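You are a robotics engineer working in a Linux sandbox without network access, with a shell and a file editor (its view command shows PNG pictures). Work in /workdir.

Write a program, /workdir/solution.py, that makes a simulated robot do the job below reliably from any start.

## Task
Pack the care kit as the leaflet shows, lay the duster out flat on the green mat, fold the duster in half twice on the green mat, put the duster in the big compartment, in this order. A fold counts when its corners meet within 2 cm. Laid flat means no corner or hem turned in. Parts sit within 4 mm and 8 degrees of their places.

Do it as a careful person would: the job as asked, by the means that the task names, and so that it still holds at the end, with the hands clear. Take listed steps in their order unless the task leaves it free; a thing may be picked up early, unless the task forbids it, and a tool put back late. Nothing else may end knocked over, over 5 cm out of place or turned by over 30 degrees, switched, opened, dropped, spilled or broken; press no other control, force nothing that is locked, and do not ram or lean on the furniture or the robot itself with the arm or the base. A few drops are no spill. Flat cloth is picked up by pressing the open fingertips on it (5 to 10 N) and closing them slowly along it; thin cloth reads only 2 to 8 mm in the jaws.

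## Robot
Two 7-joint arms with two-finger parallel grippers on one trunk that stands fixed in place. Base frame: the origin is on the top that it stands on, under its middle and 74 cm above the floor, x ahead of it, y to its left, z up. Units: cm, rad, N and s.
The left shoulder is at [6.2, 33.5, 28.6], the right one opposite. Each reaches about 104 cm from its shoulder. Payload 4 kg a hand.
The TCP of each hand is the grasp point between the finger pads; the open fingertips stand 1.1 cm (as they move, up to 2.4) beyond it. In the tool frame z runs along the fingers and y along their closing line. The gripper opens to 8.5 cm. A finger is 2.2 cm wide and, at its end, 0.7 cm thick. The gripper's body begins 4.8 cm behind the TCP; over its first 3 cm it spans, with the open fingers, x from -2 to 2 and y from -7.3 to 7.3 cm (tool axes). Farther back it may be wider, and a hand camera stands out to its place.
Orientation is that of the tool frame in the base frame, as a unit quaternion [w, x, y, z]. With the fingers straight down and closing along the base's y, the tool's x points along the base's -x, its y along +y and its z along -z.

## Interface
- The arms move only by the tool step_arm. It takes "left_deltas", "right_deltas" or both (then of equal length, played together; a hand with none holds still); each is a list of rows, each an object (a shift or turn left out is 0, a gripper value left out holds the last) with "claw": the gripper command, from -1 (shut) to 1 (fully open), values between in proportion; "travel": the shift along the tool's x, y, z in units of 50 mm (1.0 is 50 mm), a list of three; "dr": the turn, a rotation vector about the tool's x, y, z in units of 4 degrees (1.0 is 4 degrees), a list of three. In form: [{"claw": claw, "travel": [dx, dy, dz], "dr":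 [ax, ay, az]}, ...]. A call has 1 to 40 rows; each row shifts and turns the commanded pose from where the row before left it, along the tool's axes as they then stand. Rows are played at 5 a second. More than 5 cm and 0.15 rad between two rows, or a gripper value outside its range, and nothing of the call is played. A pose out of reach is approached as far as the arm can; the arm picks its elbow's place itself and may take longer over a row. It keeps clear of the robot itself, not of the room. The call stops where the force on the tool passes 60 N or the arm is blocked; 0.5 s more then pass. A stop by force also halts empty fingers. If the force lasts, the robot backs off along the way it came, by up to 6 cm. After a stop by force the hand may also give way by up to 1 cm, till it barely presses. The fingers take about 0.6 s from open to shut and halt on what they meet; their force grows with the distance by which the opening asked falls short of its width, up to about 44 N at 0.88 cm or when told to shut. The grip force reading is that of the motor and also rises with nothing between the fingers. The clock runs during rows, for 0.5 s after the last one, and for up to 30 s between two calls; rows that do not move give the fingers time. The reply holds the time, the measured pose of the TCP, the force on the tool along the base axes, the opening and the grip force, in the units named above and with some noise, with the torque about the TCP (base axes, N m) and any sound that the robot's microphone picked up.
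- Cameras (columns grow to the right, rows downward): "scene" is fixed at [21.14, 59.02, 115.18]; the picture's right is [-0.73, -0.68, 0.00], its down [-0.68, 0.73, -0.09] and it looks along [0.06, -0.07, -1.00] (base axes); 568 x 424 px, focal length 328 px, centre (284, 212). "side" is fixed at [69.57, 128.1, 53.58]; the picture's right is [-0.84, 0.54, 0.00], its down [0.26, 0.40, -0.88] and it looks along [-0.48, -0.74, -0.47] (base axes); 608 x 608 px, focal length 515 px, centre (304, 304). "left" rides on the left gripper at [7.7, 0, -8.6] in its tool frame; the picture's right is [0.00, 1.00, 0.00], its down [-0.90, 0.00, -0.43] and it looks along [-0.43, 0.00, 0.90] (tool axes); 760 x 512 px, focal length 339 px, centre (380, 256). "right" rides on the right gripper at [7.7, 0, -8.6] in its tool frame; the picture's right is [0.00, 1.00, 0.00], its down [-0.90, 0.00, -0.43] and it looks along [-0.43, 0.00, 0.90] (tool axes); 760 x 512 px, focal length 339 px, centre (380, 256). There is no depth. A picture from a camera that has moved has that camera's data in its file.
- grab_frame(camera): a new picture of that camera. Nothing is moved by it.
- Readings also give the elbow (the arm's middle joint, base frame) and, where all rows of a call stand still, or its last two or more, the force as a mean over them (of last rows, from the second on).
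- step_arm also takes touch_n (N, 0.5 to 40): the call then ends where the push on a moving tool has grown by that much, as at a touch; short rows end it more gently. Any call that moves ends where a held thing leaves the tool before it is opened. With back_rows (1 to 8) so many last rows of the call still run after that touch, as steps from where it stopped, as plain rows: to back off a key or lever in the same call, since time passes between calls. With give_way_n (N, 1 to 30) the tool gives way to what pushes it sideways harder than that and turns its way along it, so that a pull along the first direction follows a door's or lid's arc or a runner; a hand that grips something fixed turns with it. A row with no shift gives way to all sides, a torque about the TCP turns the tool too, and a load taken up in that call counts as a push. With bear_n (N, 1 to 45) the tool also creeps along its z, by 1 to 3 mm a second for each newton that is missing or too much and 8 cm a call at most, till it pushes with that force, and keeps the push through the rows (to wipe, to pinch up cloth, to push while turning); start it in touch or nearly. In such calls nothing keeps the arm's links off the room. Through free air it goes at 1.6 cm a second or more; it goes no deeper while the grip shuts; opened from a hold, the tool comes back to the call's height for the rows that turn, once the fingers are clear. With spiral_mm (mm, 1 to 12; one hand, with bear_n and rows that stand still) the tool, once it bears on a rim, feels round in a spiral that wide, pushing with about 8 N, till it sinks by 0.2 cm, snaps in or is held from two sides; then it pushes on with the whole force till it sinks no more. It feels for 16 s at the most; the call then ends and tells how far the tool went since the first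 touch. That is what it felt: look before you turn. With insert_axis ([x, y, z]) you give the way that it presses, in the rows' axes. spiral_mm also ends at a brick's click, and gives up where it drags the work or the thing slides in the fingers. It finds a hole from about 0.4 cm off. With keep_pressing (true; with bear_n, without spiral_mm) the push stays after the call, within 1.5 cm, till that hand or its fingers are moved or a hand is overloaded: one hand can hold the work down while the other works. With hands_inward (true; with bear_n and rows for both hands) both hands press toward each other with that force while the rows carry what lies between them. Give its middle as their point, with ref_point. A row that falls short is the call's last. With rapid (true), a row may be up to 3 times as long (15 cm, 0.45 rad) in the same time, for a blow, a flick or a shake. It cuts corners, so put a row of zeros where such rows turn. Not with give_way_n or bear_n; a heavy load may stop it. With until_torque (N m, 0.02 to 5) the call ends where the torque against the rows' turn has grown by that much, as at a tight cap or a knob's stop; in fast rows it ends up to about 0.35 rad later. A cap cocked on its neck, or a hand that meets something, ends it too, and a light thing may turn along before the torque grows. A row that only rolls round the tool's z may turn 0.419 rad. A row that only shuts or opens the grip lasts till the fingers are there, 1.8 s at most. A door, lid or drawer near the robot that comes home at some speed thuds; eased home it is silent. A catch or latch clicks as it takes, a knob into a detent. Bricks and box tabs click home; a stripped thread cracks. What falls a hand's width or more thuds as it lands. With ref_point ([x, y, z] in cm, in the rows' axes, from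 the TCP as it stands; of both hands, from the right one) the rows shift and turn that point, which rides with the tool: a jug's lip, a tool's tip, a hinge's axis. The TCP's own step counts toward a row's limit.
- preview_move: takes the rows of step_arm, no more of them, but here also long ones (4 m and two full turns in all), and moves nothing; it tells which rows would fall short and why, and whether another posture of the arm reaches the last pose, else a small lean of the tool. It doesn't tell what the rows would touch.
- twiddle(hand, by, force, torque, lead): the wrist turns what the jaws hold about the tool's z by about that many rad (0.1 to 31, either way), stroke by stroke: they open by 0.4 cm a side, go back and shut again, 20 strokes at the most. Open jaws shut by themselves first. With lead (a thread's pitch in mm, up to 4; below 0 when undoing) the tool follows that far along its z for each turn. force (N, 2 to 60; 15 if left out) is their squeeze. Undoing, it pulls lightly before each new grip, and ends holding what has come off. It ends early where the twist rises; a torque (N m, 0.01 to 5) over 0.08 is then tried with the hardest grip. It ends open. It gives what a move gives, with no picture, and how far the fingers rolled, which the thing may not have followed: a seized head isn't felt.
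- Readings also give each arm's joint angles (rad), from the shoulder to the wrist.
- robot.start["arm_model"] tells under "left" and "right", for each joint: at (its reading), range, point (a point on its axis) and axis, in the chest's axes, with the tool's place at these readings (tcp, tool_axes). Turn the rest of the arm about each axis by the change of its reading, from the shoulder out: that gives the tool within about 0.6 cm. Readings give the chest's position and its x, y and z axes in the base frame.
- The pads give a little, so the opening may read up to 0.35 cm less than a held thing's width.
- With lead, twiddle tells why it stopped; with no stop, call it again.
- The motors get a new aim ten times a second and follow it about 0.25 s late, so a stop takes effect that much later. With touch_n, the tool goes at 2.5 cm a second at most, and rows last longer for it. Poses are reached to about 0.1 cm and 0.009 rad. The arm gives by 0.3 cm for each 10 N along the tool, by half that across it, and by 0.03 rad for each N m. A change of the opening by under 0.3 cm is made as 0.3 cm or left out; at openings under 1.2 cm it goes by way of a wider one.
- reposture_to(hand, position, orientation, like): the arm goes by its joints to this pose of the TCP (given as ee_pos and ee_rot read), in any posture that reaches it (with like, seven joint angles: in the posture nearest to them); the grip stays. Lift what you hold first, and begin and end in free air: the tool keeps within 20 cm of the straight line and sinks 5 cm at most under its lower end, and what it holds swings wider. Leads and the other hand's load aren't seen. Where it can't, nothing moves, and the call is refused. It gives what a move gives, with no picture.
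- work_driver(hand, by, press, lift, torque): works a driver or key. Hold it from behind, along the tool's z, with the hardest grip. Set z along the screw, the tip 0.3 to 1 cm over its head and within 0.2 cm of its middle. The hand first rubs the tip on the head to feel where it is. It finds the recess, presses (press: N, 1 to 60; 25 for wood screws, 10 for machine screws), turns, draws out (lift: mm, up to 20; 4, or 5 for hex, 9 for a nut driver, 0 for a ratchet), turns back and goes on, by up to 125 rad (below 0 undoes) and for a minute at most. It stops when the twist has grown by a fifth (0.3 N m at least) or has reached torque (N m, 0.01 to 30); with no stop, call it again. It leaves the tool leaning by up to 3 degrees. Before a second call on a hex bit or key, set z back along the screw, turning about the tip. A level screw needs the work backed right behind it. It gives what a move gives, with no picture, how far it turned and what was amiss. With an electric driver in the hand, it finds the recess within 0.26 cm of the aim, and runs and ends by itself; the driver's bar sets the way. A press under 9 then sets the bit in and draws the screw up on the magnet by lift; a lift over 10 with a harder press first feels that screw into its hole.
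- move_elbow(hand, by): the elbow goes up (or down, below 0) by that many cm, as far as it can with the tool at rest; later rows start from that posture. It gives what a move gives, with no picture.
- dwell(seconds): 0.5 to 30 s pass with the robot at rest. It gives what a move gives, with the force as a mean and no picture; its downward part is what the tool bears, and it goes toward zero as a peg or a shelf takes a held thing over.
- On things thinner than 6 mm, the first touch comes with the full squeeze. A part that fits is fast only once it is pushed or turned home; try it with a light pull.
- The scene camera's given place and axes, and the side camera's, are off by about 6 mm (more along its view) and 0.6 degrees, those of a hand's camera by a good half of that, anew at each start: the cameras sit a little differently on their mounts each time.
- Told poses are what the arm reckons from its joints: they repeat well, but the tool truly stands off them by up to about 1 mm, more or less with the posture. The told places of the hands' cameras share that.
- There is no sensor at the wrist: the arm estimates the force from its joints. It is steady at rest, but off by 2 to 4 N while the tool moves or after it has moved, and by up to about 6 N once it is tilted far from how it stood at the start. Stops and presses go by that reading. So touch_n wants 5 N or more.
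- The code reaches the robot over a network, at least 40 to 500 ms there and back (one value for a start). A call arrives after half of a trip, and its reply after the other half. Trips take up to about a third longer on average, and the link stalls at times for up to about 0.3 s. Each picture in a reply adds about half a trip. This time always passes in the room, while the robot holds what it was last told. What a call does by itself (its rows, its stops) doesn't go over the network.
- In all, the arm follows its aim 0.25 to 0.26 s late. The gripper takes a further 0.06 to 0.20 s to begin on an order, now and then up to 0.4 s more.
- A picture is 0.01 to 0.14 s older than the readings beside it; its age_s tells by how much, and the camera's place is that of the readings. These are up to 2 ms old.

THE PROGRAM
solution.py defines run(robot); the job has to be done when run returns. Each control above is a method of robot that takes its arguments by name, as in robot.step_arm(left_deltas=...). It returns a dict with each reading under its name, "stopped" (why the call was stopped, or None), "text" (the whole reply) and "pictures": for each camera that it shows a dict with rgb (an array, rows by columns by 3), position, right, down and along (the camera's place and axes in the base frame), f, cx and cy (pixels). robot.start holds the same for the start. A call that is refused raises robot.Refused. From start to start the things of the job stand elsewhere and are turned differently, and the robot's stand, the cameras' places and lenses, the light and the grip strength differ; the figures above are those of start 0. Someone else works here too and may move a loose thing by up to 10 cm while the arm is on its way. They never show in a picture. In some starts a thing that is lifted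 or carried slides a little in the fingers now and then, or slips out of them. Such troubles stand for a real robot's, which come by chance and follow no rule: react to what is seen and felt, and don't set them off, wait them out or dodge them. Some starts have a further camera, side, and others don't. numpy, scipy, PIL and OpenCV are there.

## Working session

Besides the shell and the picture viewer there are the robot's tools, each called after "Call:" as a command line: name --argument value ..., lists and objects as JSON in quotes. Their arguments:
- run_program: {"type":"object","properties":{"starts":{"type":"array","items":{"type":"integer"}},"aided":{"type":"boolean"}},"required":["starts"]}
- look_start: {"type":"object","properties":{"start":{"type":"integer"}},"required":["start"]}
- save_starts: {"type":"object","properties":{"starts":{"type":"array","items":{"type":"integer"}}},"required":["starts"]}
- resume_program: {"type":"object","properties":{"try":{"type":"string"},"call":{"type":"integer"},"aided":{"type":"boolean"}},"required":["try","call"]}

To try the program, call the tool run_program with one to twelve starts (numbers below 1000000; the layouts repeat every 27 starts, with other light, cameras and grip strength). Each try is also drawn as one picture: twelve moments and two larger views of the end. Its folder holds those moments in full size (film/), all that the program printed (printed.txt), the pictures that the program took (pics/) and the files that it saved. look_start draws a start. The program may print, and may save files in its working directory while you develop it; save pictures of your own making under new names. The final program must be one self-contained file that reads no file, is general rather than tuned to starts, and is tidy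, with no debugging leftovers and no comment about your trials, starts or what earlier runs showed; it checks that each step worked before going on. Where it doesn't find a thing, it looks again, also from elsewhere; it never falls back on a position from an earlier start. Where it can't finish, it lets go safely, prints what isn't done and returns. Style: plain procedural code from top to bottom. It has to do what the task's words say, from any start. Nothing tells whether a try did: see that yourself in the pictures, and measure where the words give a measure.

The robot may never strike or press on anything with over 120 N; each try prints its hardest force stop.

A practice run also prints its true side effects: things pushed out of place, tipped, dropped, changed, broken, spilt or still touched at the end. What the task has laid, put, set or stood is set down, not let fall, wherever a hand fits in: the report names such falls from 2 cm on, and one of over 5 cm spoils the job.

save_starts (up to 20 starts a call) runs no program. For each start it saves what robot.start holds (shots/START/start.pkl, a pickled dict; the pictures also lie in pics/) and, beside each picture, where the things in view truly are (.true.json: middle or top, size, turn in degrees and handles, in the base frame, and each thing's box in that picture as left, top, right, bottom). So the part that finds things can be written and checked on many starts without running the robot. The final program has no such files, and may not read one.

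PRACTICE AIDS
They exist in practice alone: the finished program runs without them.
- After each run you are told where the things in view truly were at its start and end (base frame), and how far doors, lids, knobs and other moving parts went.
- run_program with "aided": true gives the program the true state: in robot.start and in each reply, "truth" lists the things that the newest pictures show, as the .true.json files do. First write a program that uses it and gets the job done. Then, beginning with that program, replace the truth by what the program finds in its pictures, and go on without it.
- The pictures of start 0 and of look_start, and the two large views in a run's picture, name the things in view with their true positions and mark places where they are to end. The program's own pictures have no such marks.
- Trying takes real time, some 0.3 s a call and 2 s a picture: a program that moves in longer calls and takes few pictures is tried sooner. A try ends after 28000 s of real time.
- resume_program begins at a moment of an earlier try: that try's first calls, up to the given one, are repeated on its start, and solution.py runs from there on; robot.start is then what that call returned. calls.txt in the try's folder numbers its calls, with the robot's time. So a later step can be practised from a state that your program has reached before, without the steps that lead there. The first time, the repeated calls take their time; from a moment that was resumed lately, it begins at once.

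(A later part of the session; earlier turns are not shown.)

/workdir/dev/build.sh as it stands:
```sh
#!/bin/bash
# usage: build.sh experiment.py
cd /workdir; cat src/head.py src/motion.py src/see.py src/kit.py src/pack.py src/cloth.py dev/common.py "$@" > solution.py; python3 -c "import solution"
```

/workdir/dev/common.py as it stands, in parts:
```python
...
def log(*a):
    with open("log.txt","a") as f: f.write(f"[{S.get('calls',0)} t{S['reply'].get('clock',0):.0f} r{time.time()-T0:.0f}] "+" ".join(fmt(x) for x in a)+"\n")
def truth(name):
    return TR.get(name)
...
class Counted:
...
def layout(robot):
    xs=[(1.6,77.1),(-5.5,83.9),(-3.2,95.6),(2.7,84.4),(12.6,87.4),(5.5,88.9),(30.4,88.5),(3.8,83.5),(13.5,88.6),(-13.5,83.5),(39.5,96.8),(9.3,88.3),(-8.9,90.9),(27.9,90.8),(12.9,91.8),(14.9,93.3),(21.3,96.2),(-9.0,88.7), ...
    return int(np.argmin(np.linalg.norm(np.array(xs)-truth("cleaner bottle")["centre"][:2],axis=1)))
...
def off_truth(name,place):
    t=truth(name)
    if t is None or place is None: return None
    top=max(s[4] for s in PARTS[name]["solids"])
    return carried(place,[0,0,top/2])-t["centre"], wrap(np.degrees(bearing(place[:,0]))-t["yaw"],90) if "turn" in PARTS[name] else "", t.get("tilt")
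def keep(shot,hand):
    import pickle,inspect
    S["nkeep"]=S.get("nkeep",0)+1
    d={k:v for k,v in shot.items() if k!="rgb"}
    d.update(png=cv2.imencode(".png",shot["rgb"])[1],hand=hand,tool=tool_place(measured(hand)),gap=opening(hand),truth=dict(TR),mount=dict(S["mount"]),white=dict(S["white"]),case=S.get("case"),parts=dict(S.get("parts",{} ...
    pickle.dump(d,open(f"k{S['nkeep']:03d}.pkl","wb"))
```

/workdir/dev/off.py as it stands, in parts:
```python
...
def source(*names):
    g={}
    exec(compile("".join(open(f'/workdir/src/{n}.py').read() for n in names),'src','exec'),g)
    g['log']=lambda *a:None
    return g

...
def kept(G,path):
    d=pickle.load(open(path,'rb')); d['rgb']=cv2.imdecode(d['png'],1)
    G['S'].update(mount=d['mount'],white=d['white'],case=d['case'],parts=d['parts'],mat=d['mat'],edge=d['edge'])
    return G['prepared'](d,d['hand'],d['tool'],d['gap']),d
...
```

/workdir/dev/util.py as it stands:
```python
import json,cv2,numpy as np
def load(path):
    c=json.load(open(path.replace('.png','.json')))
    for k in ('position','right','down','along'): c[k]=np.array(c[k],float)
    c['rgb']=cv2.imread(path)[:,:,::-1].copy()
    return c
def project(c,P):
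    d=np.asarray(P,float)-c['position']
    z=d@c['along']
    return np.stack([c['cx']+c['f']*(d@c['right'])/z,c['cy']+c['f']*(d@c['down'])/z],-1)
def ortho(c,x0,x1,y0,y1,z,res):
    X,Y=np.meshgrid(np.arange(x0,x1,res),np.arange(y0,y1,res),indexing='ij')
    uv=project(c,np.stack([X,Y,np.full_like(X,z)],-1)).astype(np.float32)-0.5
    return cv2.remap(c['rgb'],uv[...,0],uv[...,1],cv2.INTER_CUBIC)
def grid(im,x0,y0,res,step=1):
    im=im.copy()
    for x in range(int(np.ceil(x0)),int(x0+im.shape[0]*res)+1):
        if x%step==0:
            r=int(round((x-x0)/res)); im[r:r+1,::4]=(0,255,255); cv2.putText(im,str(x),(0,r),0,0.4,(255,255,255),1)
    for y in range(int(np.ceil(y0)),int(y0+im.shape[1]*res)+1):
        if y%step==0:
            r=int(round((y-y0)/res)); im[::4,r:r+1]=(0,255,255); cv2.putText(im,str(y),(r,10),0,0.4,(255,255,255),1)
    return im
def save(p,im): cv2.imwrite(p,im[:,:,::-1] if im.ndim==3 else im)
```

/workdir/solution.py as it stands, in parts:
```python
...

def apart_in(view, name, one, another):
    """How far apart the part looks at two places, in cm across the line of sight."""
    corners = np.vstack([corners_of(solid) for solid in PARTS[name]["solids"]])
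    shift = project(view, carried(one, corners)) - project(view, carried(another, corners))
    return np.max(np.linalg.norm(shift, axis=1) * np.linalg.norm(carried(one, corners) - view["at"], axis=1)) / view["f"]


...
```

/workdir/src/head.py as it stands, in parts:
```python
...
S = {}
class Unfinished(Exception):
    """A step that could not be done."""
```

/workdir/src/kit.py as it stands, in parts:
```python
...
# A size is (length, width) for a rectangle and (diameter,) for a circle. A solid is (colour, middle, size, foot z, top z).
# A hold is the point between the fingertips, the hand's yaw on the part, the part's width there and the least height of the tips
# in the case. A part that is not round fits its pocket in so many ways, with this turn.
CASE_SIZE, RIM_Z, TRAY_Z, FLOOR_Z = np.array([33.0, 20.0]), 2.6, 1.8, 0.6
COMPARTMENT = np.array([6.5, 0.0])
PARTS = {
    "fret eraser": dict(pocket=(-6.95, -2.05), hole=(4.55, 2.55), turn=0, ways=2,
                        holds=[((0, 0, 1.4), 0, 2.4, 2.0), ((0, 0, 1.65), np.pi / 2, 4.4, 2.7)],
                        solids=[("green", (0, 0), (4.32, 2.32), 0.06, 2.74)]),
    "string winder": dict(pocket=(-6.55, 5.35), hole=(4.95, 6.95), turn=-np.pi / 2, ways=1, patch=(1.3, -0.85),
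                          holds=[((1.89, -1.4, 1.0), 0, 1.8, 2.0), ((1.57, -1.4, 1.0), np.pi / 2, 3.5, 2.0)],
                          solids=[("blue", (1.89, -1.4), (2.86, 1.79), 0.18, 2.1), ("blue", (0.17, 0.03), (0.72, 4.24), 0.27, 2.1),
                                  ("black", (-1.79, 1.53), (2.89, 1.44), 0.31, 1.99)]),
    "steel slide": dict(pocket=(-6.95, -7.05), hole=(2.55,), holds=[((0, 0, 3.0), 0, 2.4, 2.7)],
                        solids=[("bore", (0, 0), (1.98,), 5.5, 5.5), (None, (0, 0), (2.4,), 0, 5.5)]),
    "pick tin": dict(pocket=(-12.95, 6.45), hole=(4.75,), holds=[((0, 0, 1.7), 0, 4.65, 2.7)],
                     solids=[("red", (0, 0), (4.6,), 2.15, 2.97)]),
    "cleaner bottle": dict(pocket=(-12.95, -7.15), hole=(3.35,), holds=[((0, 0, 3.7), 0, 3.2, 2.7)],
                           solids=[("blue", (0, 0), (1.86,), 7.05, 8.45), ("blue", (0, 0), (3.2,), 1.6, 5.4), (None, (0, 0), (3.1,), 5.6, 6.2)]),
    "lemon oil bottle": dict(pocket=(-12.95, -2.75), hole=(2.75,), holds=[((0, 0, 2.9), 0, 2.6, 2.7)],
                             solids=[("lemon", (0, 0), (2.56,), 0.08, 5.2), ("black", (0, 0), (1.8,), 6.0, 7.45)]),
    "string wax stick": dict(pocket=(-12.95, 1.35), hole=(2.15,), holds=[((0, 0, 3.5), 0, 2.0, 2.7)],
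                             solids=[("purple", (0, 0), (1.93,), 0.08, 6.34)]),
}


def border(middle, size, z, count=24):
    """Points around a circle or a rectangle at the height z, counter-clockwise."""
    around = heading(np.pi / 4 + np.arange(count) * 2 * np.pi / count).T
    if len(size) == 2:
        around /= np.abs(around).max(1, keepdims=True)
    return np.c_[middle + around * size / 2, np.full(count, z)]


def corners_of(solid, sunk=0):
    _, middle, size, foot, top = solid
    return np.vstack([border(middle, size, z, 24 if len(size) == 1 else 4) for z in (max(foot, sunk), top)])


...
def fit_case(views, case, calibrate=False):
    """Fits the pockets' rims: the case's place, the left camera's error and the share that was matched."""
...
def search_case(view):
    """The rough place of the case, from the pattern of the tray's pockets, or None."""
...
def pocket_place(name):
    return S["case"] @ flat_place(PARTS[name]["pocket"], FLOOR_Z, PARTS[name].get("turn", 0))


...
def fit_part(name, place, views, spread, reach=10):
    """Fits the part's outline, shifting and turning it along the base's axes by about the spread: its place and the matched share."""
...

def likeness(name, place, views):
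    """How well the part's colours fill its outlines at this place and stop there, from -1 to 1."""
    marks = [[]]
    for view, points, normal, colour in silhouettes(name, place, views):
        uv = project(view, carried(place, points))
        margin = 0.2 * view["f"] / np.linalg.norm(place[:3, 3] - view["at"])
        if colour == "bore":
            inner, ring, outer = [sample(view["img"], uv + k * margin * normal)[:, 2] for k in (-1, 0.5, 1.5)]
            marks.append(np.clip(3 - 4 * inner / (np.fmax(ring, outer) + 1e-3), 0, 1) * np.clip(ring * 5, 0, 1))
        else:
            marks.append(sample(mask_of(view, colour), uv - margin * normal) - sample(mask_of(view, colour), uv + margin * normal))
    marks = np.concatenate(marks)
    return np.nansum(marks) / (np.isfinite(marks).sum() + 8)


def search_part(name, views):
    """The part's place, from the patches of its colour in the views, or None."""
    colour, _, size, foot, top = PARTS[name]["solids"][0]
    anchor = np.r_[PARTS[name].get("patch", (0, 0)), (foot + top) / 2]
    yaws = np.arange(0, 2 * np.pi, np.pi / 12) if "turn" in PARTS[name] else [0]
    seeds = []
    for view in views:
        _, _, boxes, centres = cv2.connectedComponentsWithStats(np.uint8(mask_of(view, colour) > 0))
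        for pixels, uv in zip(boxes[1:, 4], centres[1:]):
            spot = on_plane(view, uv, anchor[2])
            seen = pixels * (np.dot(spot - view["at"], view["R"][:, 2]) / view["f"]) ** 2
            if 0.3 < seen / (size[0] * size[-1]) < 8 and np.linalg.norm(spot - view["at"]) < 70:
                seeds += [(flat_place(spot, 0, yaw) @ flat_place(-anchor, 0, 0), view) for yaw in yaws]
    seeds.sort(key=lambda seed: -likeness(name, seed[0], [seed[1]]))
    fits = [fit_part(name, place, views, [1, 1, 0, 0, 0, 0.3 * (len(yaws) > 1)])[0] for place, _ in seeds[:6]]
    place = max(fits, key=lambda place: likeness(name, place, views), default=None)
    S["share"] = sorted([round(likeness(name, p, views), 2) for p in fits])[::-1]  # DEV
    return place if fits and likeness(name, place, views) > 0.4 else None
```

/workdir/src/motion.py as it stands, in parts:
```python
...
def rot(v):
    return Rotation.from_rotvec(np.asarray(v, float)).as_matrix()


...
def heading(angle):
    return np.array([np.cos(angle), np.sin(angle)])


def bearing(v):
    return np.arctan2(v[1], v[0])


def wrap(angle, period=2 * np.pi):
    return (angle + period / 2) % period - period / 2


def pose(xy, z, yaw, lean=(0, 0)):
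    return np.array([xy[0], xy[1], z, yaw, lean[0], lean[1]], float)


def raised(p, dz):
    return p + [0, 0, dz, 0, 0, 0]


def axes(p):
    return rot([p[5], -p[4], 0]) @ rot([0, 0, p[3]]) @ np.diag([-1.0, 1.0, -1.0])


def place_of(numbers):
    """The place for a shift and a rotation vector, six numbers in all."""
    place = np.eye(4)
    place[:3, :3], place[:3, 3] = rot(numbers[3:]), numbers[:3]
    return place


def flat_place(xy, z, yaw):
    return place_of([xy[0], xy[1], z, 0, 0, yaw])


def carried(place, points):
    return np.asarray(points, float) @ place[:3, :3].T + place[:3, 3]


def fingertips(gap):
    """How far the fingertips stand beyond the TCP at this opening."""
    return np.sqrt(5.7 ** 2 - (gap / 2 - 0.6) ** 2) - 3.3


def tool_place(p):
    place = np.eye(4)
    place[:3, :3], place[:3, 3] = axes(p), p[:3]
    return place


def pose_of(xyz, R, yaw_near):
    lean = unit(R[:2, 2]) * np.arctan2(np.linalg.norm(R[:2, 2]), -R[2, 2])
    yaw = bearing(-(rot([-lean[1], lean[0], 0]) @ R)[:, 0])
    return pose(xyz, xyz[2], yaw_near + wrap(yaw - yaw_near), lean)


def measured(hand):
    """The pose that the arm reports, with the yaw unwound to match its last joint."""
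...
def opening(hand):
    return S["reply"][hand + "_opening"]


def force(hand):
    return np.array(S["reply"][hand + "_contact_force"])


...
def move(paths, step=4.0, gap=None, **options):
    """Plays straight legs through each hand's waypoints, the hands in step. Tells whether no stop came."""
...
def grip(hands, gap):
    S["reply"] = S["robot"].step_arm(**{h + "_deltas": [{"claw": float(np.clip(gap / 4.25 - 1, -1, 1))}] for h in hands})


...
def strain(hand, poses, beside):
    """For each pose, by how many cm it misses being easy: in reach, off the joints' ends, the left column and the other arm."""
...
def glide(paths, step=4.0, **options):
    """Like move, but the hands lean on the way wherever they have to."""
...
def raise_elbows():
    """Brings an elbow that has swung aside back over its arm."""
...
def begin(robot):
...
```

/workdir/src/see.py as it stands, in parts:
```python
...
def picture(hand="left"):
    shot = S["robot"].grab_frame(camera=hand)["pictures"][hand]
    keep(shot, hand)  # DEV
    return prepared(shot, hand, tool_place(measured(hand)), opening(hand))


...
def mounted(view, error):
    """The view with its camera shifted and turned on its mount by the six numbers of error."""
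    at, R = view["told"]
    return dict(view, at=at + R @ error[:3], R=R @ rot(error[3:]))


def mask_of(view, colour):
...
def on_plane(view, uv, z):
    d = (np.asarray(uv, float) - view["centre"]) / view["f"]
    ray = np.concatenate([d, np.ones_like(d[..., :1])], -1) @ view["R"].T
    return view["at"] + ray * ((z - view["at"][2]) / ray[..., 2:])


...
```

```bash
cd /workdir; python3 - <<'E'
p='src/kit.py'; s=open(p).read()
s=s[:s.index('def search_part(')]+'''def patches_of(name, view):
    """The middles of the patches in the view that have the part's main colour and about its size."""
    colour, _, size, foot, top = PARTS[name]["solids"][0]
    _, _, boxes, centres = cv2.connectedComponentsWithStats(np.uint8(mask_of(view, colour) > 0))
    spots = on_plane(view, centres[1:], (foot + top) / 2) - view["at"]
    seen = boxes[1:, 4] * (spots @ view["R"][:, 2] / view["f"]) ** 2 / (size[0] * size[-1])
    return centres[1:][(seen > 0.3) & (seen < 8) & (np.linalg.norm(spots, axis=1) < 70)]


def crossings(patches):
    """The points over the table at which the lines of sight to patches in different views meet."""
    heights, points = np.arange(0.5, 9.5, 0.25)[:, None], []
    for (one, uv), (another, other_uv) in itertools.combinations(patches, 2):
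        if one is not another:
            rays = on_plane(one, uv, heights), on_plane(another, other_uv, heights)
            gaps = np.linalg.norm(rays[0] - rays[1], axis=1)
            point = np.mean(rays, axis=0)[gaps.argmin()]
            if gaps.min() < 1.2 and all(np.linalg.norm(point - known) > 0.6 for known in points):
                points.append(point)
    return points


def middle_of(name, place):
    return carried(place, (0, 0, PARTS[name]["height"] / 2))


def search_part(name, views, fallen):
    """The part's place, or None. It is taken to stand on the table unless it may have fallen."""
    part = PARTS[name]
    _, _, _, foot, top = part["solids"][0]
    anchor = flat_place(np.negative(part.get("patch", (0, 0))), -(foot + top) / 2, 0)
    patches = [(view, uv) for view in views for uv in patches_of(name, view)]
    around = np.arange(0, 2 * np.pi, np.pi / 12)
    yaws = around if part["ways"] else [0]
    groups = [([flat_place(on_plane(view, uv, -anchor[2, 3]), -anchor[2, 3], yaw) @ anchor for view, uv in patches for yaw in yaws],
               [1, 1, 0, 0, 0, 0.3 * bool(part["ways"])], 0)]
    for rest in part["rests"] if fallen else []:
        groups.append(([flat_place(point, point[2], yaw) @ place_of([0, 0, 0, *RESTS[rest]]) @ anchor for point in crossings(patches)
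                        for yaw in (yaws if rest in ("upright", "flipped") else around)], [1, 1, 1, 0.2, 0.2, 0.3], 0.05 + 0.03 * (rest != "upright")))
    taken = [middle_of(n, place) for n, place in S["parts"].items() if n != name]
    best = (0.4, None)
    for seeds, spread, doubt in groups:
        seeds = [seed for seed in seeds if all(np.linalg.norm(middle_of(name, seed) - spot) > 1.7 for spot in taken)]
        for seed in sorted(seeds, key=lambda seed: -likeness(name, seed, views, 0.4))[:5]:
            place = fit_part(name, seed, views, spread, 14)[0]
            mark = likeness(name, place, views) - doubt
            log("cand", name, doubt, mark, off_truth(name, place)) if fallen else None  # DEV
            if mark > best[0]:
                best = mark, place
    S["share"] = best[0]  # DEV
    return best[1]
'''
s=s.replace('def likeness(name, place, views):','def likeness(name, place, views, slack=0.2):').replace('margin = 0.2 * view','margin = slack * view')
old=s[s.index('# A hold is the point'):s.index('def border(')]
new='''# A hold is the point between the fingertips, the hand's yaw on the part, the part's width there and the least height of the tips
# in the case. A part fits its pocket in so many ways, with this turn; a round one has none. Its rests are how it can lie.
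CASE_SIZE, RIM_Z, TRAY_Z, FLOOR_Z, DIVIDER_X = np.array([33.0, 20.0]), 2.6, 1.8, 0.6, -3.25
COMPARTMENT = np.array([6.5, 0.0])
RESTS = {"upright": (0, 0, 0), "toppled": (0, np.pi / 2, 0), "on its side": (np.pi / 2, 0, 0), "flipped": (np.pi, 0, 0)}
ROUND = dict(turn=0, ways=0, rests=("upright", "toppled"))
PARTS = {
    "fret eraser": dict(pocket=(-6.95, -2.05), hole=(4.55, 2.55), height=2.8, turn=0, ways=2, rests=("upright", "toppled", "on its side"),
                        holds=[((0, 0, 1.4), 0, 2.4, 2.0), ((0, 0, 1.65), np.pi / 2, 4.4, 2.7)],
                        solids=[("green", (0, 0), (4.32, 2.32), 0.06, 2.74)]),
    "string winder": dict(pocket=(-6.55, 5.35), hole=(4.95, 6.95), height=2.2, turn=-np.pi / 2, ways=1, patch=(1.3, -0.85),
                          rests=("upright", "on its side", "flipped"),
                          holds=[((1.89, -1.4, 1.0), 0, 1.9, 2.0), ((1.57, -1.4, 1.0), np.pi / 2, 3.6, 2.0)],
                          entry=[(0.3, 1.7, -0.12), (0.3, 0.75, -0.12), (-0.1, 0.72, -0.12), (-0.05, 0.3, -0.06)],
                          solids=[("blue", (1.89, -1.4), (2.86, 1.79), 0.18, 2.1), ("blue", (0.17, 0.03), (0.72, 4.24), 0.27, 2.1),
                                  ("black", (-1.79, 1.53), (2.89, 1.44), 0.31, 1.99)]),
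    "steel slide": dict(ROUND, pocket=(-6.95, -7.05), hole=(2.55,), height=5.5, holds=[((0, 0, 3.0), 0, 2.4, 2.7)],
                        solids=[("bore", (0, 0), (1.98,), 5.5, 5.5), (None, (0, 0), (2.4,), 0, 5.5)]),
    "pick tin": dict(ROUND, pocket=(-12.95, 6.45), hole=(4.75,), height=3.0, holds=[((0, 0, 1.7), 0, 4.65, 2.7)],
                     rests=("upright", "toppled", "flipped"), solids=[("red", (0, 0), (4.6,), 2.15, 2.97), (None, (0, 0), (4.5,), 0, 2.15)]),
    "cleaner bottle": dict(ROUND, pocket=(-12.95, -7.15), hole=(3.35,), height=8.5, holds=[((0, 0, 3.7), 0, 3.2, 2.7)],
                           solids=[("blue", (0, 0), (1.86,), 7.05, 8.45), ("blue", (0, 0), (3.2,), 1.6, 5.4),
                                   (None, (0, 0), (3.1,), 5.6, 6.2), (None, (0, 0), (3.1,), 0, 1.6)]),
    "lemon oil bottle": dict(ROUND, pocket=(-12.95, -2.75), hole=(2.75,), height=7.5, holds=[((0, 0, 2.9), 0, 2.6, 2.7)],
                             solids=[("lemon", (0, 0), (2.56,), 0.08, 5.2), ("black", (0, 0), (1.8,), 6.0, 7.45)]),
    "string wax stick": dict(ROUND, pocket=(-12.95, 1.35), hole=(2.15,), height=6.4, holds=[((0, 0, 3.5), 0, 2.0, 2.7)],
                             solids=[("purple", (0, 0), (1.93,), 0.08, 6.34)]),
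}


'''
s=s.replace(old,new).replace('PARTS[name].get("turn", 0)','PARTS[name]["turn"]')
open(p,'w').write(s)
E
cat > src/pack.py <<'E'
# ---------------------------------------------------------------- packing
CLEAR_Z, MAT_Z = 10.5, 0.2


def fly(goal, hand="left", **options):
    """Takes the hand to the pose over everything on the table."""
    now = S["aim"][hand]
    return glide({hand: [raised(now, max(0, CLEAR_Z + 2.5 - now[2])), goal]}, step=4.9, **options)


def view_from(xy, z, yaw):
    fly(pose(xy, z, yaw))
    return picture()


def find_case():
    """Finds the case and, from its pockets seen from three sides, the error of the left camera's mount."""
    for shift, yaw in (((10, 31), 0), ((28, 38), -np.pi / 2), ((5, 52), -np.pi / 2), ((30, 15), -np.pi)):
        views = [view_from(S["shoulder"]["left"][:2] + shift, 28, yaw)]
        case = search_case(views[0])
        if case is not None:
            middle = case[:2, 3]
            views += [view_from(middle + (-8, 15), 25, -np.pi / 2), view_from(middle + (6, 10), 21, -np.pi)]
            case, error, share = fit_case(views, case, calibrate=True)
            log("CASE", case[:2, 3], bearing(case[:, 0]) * 57.3, error[:3], error[3:] * 57.3, share, S["match"])  # DEV
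            if share > 0.5:
                S["mount"]["left"], S["case"] = error, case
                return [mounted(view, error) for view in views]
    raise Unfinished("the case was not found")


def case_in(views):
    """Corrects the case's place by the views. Tells whether it is still about where it was."""
    case, _, share = fit_case(views, S["case"])
    log("case", share, (case - S["case"])[:2, 3])  # DEV
    if share > 0.2:
        S["case"] = case
    return share > 0.2


def note_parts(views, fallen=None):
    """Notes where the unpacked parts are. The slide comes last, as the dark ends of the others look like its bore."""
    for name in sorted(PARTS, key=lambda name: name == "steel slide"):
        place = None if name in S["packed"] else search_part(name, views, name == fallen)
        if place is not None:
            S["parts"][name] = place
            log("found", name, S["share"], off_truth(name, place))  # DEV


def look_for(name, spots):
    """Looks at these spots, then all around the case, each time from three sides, until the part is seen."""
    S["parts"].pop(name, None)
    for spot in spots + [S["case"][:2, 3] + shift for shift in ((-5, 18), (0, 0), (14, 16), (-18, 12), (2, -22))]:
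        views = [view_from(spot - 7 * heading(yaw), 23, yaw) for yaw in (-0.8, -2.3, -3.7)]
        note_parts(views, name)
        if name in S["parts"]:
            return
    raise Unfinished(f"the {name} was not found")


def obstacles(but):
    """Points on the case's walls and on the other parts."""
    walls = np.vstack([border((0, 0), CASE_SIZE - 0.4, RIM_Z, 160), np.linspace((DIVIDER_X, -10, RIM_Z), (DIVIDER_X, 10, RIM_Z), 30)])
    points = [carried(S["case"], walls)]
    for name, place in S["parts"].items():
        if name != but:
            points += [carried(place, border(middle, size, z)) for _, middle, size, *heights in PARTS[name]["solids"] for z in heights]
    return np.vstack(points)


def ground_at(point):
    """The height of what lies under the point: the tray, the big compartment's floor or the table."""
    x, y, _ = carried(np.linalg.inv(S["case"]), point)
    return 0 if np.any(np.abs([x, y]) > CASE_SIZE / 2) else TRAY_Z if x < DIVIDER_X else FLOOR_Z


def room_for(p, gap, points):
    """The least distance between the points and the gripper that comes down to this pose."""
    x, y, z = np.abs(carried(np.linalg.inv(tool_place(p)), points) - [0, 0, 50]).T
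    height = z - 50 + fingertips(gap)
    across = x - np.interp(height, [3, 4, 9, 10], [1.1, 2, 2, 4.3])
    along = y - np.interp(height, [0, 3, 5.5, 8], [gap / 2 + 0.8, gap / 2 + 1.5, gap / 2 + 3.6, gap / 8 + 6.2])
    return np.max([across, along, -height], axis=0).min()


def tips_at(point, yaw, lean, gap):
    """The pose with the middle of the fingertips at the point, leaned so that both tips are equally high."""
    p = pose(point, point[2], yaw, lean * heading(yaw))
    p[:3] -= fingertips(gap) * axes(p)[:, 2]
    return p


def yaw_on(place, hold):
    """The hand's yaw for the hold on a part at this place."""
    return bearing(place[:2, :2] @ heading(hold[1] + np.pi / 2)) - np.pi / 2


def plan_grasp(name, place, goal, holds, ways):
    """The best of the holds on the part, the pose for taking it and the hand's yaw at the goal."""
    points, best = obstacles(name), (np.inf,)
    for rank, hold in enumerate(holds):
        own, width = yaw_on(place, hold), hold[2]
        tips = carried(place, hold[0])
        tips[2] = max(tips[2] - 0.6 * (not upright(place)), ground_at(tips) + 0.3)
        for lean, yaw in itertools.product((0, 0.08, -0.08, 0.16, -0.16, 0.3, -0.3), own + np.arange(-3, 2) * np.pi if ways else np.arange(-5.5, 1.2, 0.1)):
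            if 8 * abs(lean) > best[0]:
                break
            turns = yaw_on(goal, hold) - own + np.arange(-4, 5) * 2 * np.pi / ways if ways else np.array([-np.pi / 2 - yaw])
            grasp = tips_at(tips, yaw, lean, width)
            ends = [tips_at(carried(goal, hold[0]), yaw + turn, lean, width) for turn in turns]
            hard = strain("left", np.array(ends + [grasp, raised(grasp, 9)]), S["aim"]["right"])
            k = np.argmin(hard[:-2] + 0.1 * np.abs(turns))
            toward_leaflet = max(0, S["case"][0, 3] - tips[0] - 14) / 10 * (1 + np.cos(yaw - 0.6))
            cost = (hard[k] + hard[-2] + 0.3 * hard[-1] + 8 * abs(lean) + 0.1 * abs(turns[k]) + toward_leaflet + 0.5 * rank
                    + 5 * max(0, 1.0 - room_for(grasp, width + 1.2, points)))
            if cost < best[0]:
                best = cost, hold, grasp, ends[k][3]
    log("grasp", name, best, room_for(best[2], best[1][2] + 1.2, points))  # DEV
    return best[1:]


def upright(place):
    return place[2, 2] > 0.85


def seize(name, hold):
    """Shuts the fingers on the part. Returns its place in the tool's frame, or None if they hold nothing of its width."""
    grip(["left"], hold[2] - 0.8)
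    log("gripped", name, opening("left"), S["reply"]["left_gripper_force"], force("left"))  # DEV
    inside = np.linalg.inv(tool_place(measured("left"))) @ S["parts"][name]
    inside[1, 3] -= carried(inside, hold[0])[1]
    return inside if abs(opening("left") - hold[2] + 0.05) < 0.4 else None


def take(name, goal, holds, ways):
    """Grips the part after a close look. Returns the hold, its place in the tool's frame and the yaw for the goal, or None."""
    hold, grasp, _ = plan_grasp(name, S["parts"][name], goal, holds, ways)
    fly(raised(grasp, CLEAR_Z + 2.3 - grasp[2]), gap=8.5)
    view = picture()
    place = fit_part(name, S["parts"][name], [view], [0.5, 0.5, 0, 0, 0, 0.1 * bool(ways)])[0]
    log("close look", name, likeness(name, place, [view]), off_truth(name, place))  # DEV
    if likeness(name, place, [view]) < 0.3:
        return None
    S["parts"][name] = place
    hold, grasp, yaw = plan_grasp(name, place, goal, holds, ways)
    if not (move({"left": [raised(grasp, CLEAR_Z + 2.3 - grasp[2])]}, gap=hold[2] + 1.2) and move({"left": [grasp]}, touch_n=9)):
        return None
    inside = seize(name, hold)
    return None if inside is None else (hold, inside, yaw)


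def pose_for(place, inside, yaw):
    """The hand's pose, at about this yaw, that has the held part at the place."""
    tool = place @ np.linalg.inv(inside)
    return pose_of(tool[:3, 3], tool[:3, :3], yaw)


def lowest(name, place):
    return min(carried(place, corners_of(solid))[:, 2].min() for solid in PARTS[name]["solids"])


def carry(name, inside, goal):
    """Carries the held part, no higher than needed, to over the goal pose. Tells whether it got there."""
    now, points = S["aim"]["left"], obstacles(name)
    near = distance.cdist(points[:, :2], np.linspace(now[:2], goal[:2], 30)).min(1)
    height = max(RIM_Z, np.max(points[:, 2] - np.interp(near, [5, 9, 10, 11], [0, 4, 4, 10]))) + 1.0
    return glide({"left": [raised(p, max(0, height - lowest(name, tool_place(p) @ inside))) for p in (now, goal)]}, step=3)


def holding(hold):
    return "left the tool" not in (S["reply"]["stopped"] or "") and abs(opening("left") - hold[2]) < 0.5


def set_on_mat(name, inside, goal):
    """Lowers the held part at the goal pose until it touches the mat."""
    goal = raised(goal, MAT_Z - lowest(name, tool_place(goal) @ inside))
    if carry(name, inside, goal):
        move({"left": [raised(goal, 1.2)]}, touch_n=9)
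        move({"left": [raised(goal, -0.3)]}, step=0.3, touch_n=6)


def release():
    """Opens the fingers a little, draws them off along themselves and lifts the hand."""
    grip(["left"], min(8.5, opening("left") + 0.9))
    back = S["aim"]["left"].copy()
    back[:3] -= 4 * axes(back)[:, 2]
    move({"left": [back, raised(back, max(0, CLEAR_Z + 2.5 - back[2]))]})
    grip(["left"], 8.5)


def in_hand(name, inside, view):
    """The held part's place in the tool's frame as the view shows it, also when it has slid; None if it is not seen there."""
    tool, turn = tool_place(measured("left")), 0.03 * bool(PARTS[name]["ways"])
    S["inside"] = inside  # DEV
    held, match = fit_part(name, tool @ inside, [view], [0.1, 0.1, 0, 0, 0, turn])
    slid, better = fit_part(name, tool @ inside, [view], [0.3, 0.3, 0.3, 0.1, 0.1, turn], 18)
    log("hover", name, match, better, off_truth(name, tool @ inside), off_truth(name, held), off_truth(name, slid))  # DEV
    return None if max(match, better) < 0.25 else np.linalg.inv(tool) @ (slid if better > match + 0.2 else held)


def way_in(name, hold, inside, yaw):
    """The hand's poses from over the pocket down into it. The winder goes in with its knob first."""
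    part, pocket = PARTS[name], pocket_place(name)
    own = bearing((axes(pose((0, 0), 0, yaw)) @ inside[:3, :3])[:, 0])
    seat = flat_place(pocket[:2, 3], FLOOR_Z, own + (wrap(bearing(pocket[:, 0]) - own, 2 * np.pi / part["ways"]) if part["ways"] else 0))
    way = [pose_for(seat @ place_of([shift, 0, z, 0, tilt, 0]), inside, yaw) for shift, z, tilt in part.get("entry", [(0, 1.7, 0)]) + [(0, -0.05, 0)]]
    return [raised(p, max(0, hold[3] - carried(tool_place(p), [(x, 0, fingertips(hold[2])) for x in (-1.1, 1.1)])[:, 2].min())) for p in way]


def insert(name, hold, inside, yaw):
    """Takes the held part to its pocket and lowers it in. If it will not go in, it is set on the mat."""
    for _ in range(3):
        hover = raised(way_in(name, hold, inside, yaw)[-1], 2.3)
        if np.linalg.norm((hover - S["aim"]["left"])[:2]) > 1:
            carry(name, inside, hover)
        if holding(hold):
            move({"left": [hover]}, touch_n=9)
        if not holding(hold):
            return
        view = picture()
        seen = in_hand(name, inside, view)
        if seen is None:
            break
        inside = seen
        if not case_in([view]):
            find_case()
            continue
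        way = way_in(name, hold, inside, yaw)
        move({"left": way[:1]})
        move({"left": way[1:]}, step=0.3, touch_n=6)
        log("down", name, measured("left")[:3] - way[-1][:3], force("left"))  # DEV
        if way[-1][2] + 0.4 < measured("left")[2] < way[0][2] and holding(hold):
            S["reply"] = S["robot"].step_arm(left_deltas=[{}] * 3, bear_n=8, spiral_mm=4, insert_axis=(-axes(S["aim"]["left"])[2]).tolist())
            S["aim"]["left"] = measured("left")
            log("spiral", name, measured("left")[:3] - way[-1][:3], force("left"))  # DEV
        if measured("left")[2] < way[-1][2] + 0.4 or not holding(hold):
            return
    set_on_mat(name, inside, pose(work_spot(), 0, yaw, hover[4:]))


def work_spot():
    return S["mat"] + (8, 5)


def stand_up(name):
    """One step with a part that has fallen over: it is laid on the free mat or, once there, turned a quarter toward upright."""
    part, place = PARTS[name], S["parts"][name]
    point, angle, width, least = min(part["holds"][::-1], key=lambda hold: round(abs(place[2, :2] @ heading(hold[1] + np.pi / 2))))
    hold = (point[0], point[1], 0.4 * part["height"]), angle, width, least
    axis = np.r_[heading(yaw_on(place, hold) + np.pi / 2), 0]
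    if np.cross(place[:3, 2], [0, 0, 1]) @ axis < -0.5:
        axis = -axis
    tips = carried(place, hold[0])
    if np.linalg.norm(tips[:2] - work_spot()) > 5 or axis[0] > -0.85:
        level = rot(axis * (np.pi / 2 if place[2, 2] > -0.7 else np.pi))
        own = np.column_stack([np.cross(axis, [0, 0, 1]), axis, [0, 0, 1]])
        raise NotImplementedError
E
```

```text
(no output)
```

```bash
cd /workdir; python3 - <<'E'
p='src/pack.py'; s=open(p).read()
s=s[:s.index('def stand_up(')]+'''def stand_up(name):
    """One step with a part that has fallen over: it is laid on the free mat or, once there, turned a quarter toward upright."""
    part, place = PARTS[name], S["parts"][name]
    point, angle, width, least = min(part["holds"][::-1], key=lambda hold: round(abs(place[2, :2] @ heading(hold[1] + np.pi / 2))))
    angle += np.pi * (place[:2, 2] @ heading(yaw_on(place, (point, angle))) < 0)
    hold = (point[0], point[1], 0.4 * part["height"]), angle, width, least
    tips, yaw, quarters = carried(place, hold[0]), wrap(yaw_on(place, hold)), 1 + (place[2, 2] < -0.7)

    def on_mat(quarters):
        tipped = flat_place(work_spot(), 2, -np.pi / 2) @ place_of([0, 0, 0, 0, quarters * np.pi / 2, 0])
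        return tipped @ flat_place((0, 0), 0, -angle) @ flat_place(np.negative(point), -hold[0][2], 0)

    if np.linalg.norm(tips[:2] - work_spot()) > 6 or abs(yaw + np.pi / 2) > 0.6:
        held = take(name, on_mat(quarters), [hold], 1)
        if held:
            set_on_mat(name, held[1], pose_for(on_mat(quarters), *held[1:]))
        return
    grasp = tips_at(np.r_[tips[:2], max(tips[2], MAT_Z + 1.1)], yaw, -1.05, width)
    fly(raised(grasp, CLEAR_Z), gap=width + 1.6)
    inside = seize(name, hold) if move({"left": [grasp]}, touch_n=9) else None
    if inside is not None:
        set_on_mat(name, inside, pose_for(on_mat(quarters - 1), inside, yaw))


def sits(name):
    """Looks at the part's pocket from two sides and tells whether the part sits in it."""
    part, spot, yaw = PARTS[name], pocket_place(name)[:2, 3], S["aim"]["left"][3]
    views = [view_from(spot + shift, CLEAR_Z + 2.5, yaw) for shift in ((0, 0), (12, 0) - 4 * heading(yaw))]
    case_in(views)
    pocket = pocket_place(name)
    place = fit_part(name, pocket, views, [0.1, 0.1, 0.2, 0.05, 0.05, 0.03 * bool(part["ways"])])[0]
    off = np.linalg.norm(middle_of(name, place) - middle_of(name, pocket))
    log("sits", name, likeness(name, place, views), off, np.degrees(np.arccos(min(1, place[2, 2]))), off_truth(name, pocket))  # DEV
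    return likeness(name, place, views) > 0.4 and off < 0.35 and place[2, 2] > np.cos(np.radians(7))


def pack(name):
    part, spots = PARTS[name], []
    for attempt in range(9):
        if attempt or name not in S["parts"]:
            look_for(name, spots)
        place = S["parts"][name]
        if np.linalg.norm((place - pocket_place(name))[:3, 3]) < 0.6 and sits(name):
            return
        raise_elbows()
        held = take(name, pocket_place(name), part["holds"], part["ways"]) if upright(place) else stand_up(name)
        sank = held and insert(name, *held)
        spots = [S["aim"]["left"][:2]]
        release()
        if sank and sits(name):
            return
    raise Unfinished(f"the {name} is not in its pocket")


def pack_kit():
    S.update(parts={}, packed=[])
    note_parts(find_case())
    for name in PARTS:
        pack(name)
        S["parts"][name] = pocket_place(name)
        S["packed"].append(name)
'''
s=s.replace('''        if not holding(hold):
            return
''','''        if not holding(hold):
            return False
''').replace('''or not holding(hold):
            return
    set_on_mat(name, inside, pose(work_spot(), 0, yaw, hover[4:]))
''','''or not holding(hold):
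            return holding(hold)
    set_on_mat(name, inside, pose(work_spot(), 0, yaw, hover[4:]))
    return False
''').replace("lowers it in. If it will not go in, it is set on the mat.","lowers it in. Tells whether it sank; if it will not, it is set on the mat.")
s=s.replace(s[s.index('def apart_in'):s.index('def insert')],'') if 'def apart_in' in s else s
open(p,'w').write(s)
p='dev/common.py'; s=open(p).read()
s=s.replace('''    top=max(s[4] for s in PARTS[name]["solids"])
    return carried(place,[0,0,top/2])-t["centre"], wrap(np.degrees(bearing(place[:,0]))-t["yaw"],90) if "turn" in PARTS[name] else "", t.get("tilt")''','''    return middle_of(name,place)-t["centre"], round(wrap(np.degrees(bearing(place[:,0]))-t["yaw"],90),1) if PARTS[name]["ways"] else "", "tilt %d/%s"%(np.degrees(np.arccos(min(1,place[2,2]))),t.get("tilt"))''').replace('mat=S.get("mat")','inside=S.get("inside"),mat=S.get("mat")')
open(p,'w').write(s)
E
cat > dev/e8.py <<'E'
def sabotage(name, tilt, xy, z):
    """drops the part on purpose"""
    part=PARTS[name]
    hold,inside,yaw=take(name,pocket_place(name),part["holds"][-1:],part["ways"])
    g=pose(S["case"][:2,3]+xy,z,-np.pi/2,tilt*heading(-np.pi/2))
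    carry(name,inside,g); grip(["left"],8.5); S["robot"].dwell(seconds=1)
    spots=[S["aim"]["left"][:2]]; release()
    log("DROPPED",name,truth(name))
    look_for(name,spots)
def run(robot):
    begin(Counted(robot))
    S["mat"]=np.array(truth("green mat")["top"][:2]); L=layout(robot)
    raise_elbows()
    try:
        tests={0:[("steel slide",.6,(8,14),8),("string wax stick",.6,(6,0),8)],4:[("lemon oil bottle",.6,(-9,2),9),("fret eraser",.9,(6,0),7)],
               7:[("cleaner bottle",.6,(6,12),9),("steel slide",.6,(6,0),8)]}.get(L)
        if tests:
            S.update(parts={}, packed=[]); note_parts(find_case())
            for t in tests:
                try:
                    sabotage(*t); pack(t[0]); S["parts"][t[0]]=pocket_place(t[0]); S["packed"].append(t[0])
                except Unfinished as e: print(e)
        else: pack_kit()
    except Unfinished as e:
        print("Not done:", e)
    log("END")
E
dev/build.sh dev/e8.py; cat > dev/t8.py <<'E'
import sys,time; sys.path.insert(0,'/workdir/dev')
from off import *
G=source('head','motion','see','kit','pack'); G['off_truth']=lambda *a:0; globals().update(G)
np.set_printoptions(precision=2,suppress=True,floatmode='fixed')
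for dd in sorted(glob.glob('runs/011_start*')):
    fs=sorted(glob.glob(dd+'/k*.pkl')); m=kept(G,fs[3])[1]['mount']['left']
    views=[mounted(kept(G,f)[0],m) for f in fs[:3]]; d=kept(G,fs[3])[1]; T=pickle.load(open(fs[2],'rb'))['truth']
    S.update(parts={},packed=[]); line=dd[14:]; t=time.time()
    for n in sorted(PARTS,key=lambda n:n=='steel slide'):
        p=search_part(n,views,False)
        if p is not None: S['parts'][n]=p
        line+=f" | {'--' if p is None else np.hypot(*(p[:2,3]-T[n]['centre'][:2])).round(1)} {S['share']:.2f}"
    print(line,round(time.time()-t,1))
E
python3 dev/t8.py
```

```text
1 | 0.0 0.72 | 0.1 0.66 | 0.2 0.79 | 0.2 0.71 | 0.1 0.60 | 0.1 0.72 | 0.1 0.80 1.2
12 | 0.2 0.78 | 0.1 0.59 | 0.1 0.79 | 0.2 0.46 | 0.2 0.61 | 0.2 0.66 | 0.1 0.92 1.1
14 | 0.2 0.76 | 0.0 0.68 | 0.1 0.78 | 0.1 0.58 | 0.1 0.58 | 0.0 0.65 | 0.1 0.92 1.1
17 | 0.1 0.78 | 0.1 0.61 | 0.2 0.86 | 0.1 0.64 | 0.1 0.62 | 0.1 0.67 | 0.2 0.76 1.2
20 | 0.1 0.77 | 0.1 0.61 | 0.2 0.87 | 0.1 0.60 | 0.1 0.68 | 0.2 0.60 | 0.1 0.91 1.3
22 | 0.1 0.74 | 0.1 0.69 | 0.1 0.81 | 0.1 0.61 | 0.1 0.58 | 0.0 0.46 | 0.1 0.67 1.3
25 | 0.1 0.69 | 0.1 0.65 | 0.2 0.74 | 0.2 0.51 | 0.1 0.59 | 0.1 0.68 | 0.1 0.89 1.2
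3 | 0.1 0.67 | 0.1 0.59 | 0.1 0.83 | 0.1 0.69 | 0.1 0.62 | 0.1 0.69 | 0.1 0.82 1.4
8 | 0.1 0.65 | 0.1 0.67 | 0.1 0.86 | 0.1 0.66 | 0.1 0.78 | 0.1 0.57 | 0.1 0.92 1.3
9 | 0.1 0.78 | 0.0 0.60 | 0.0 0.89 | 0.1 0.62 | 0.1 0.77 | 0.1 0.60 | 0.1 0.88 1.2
```

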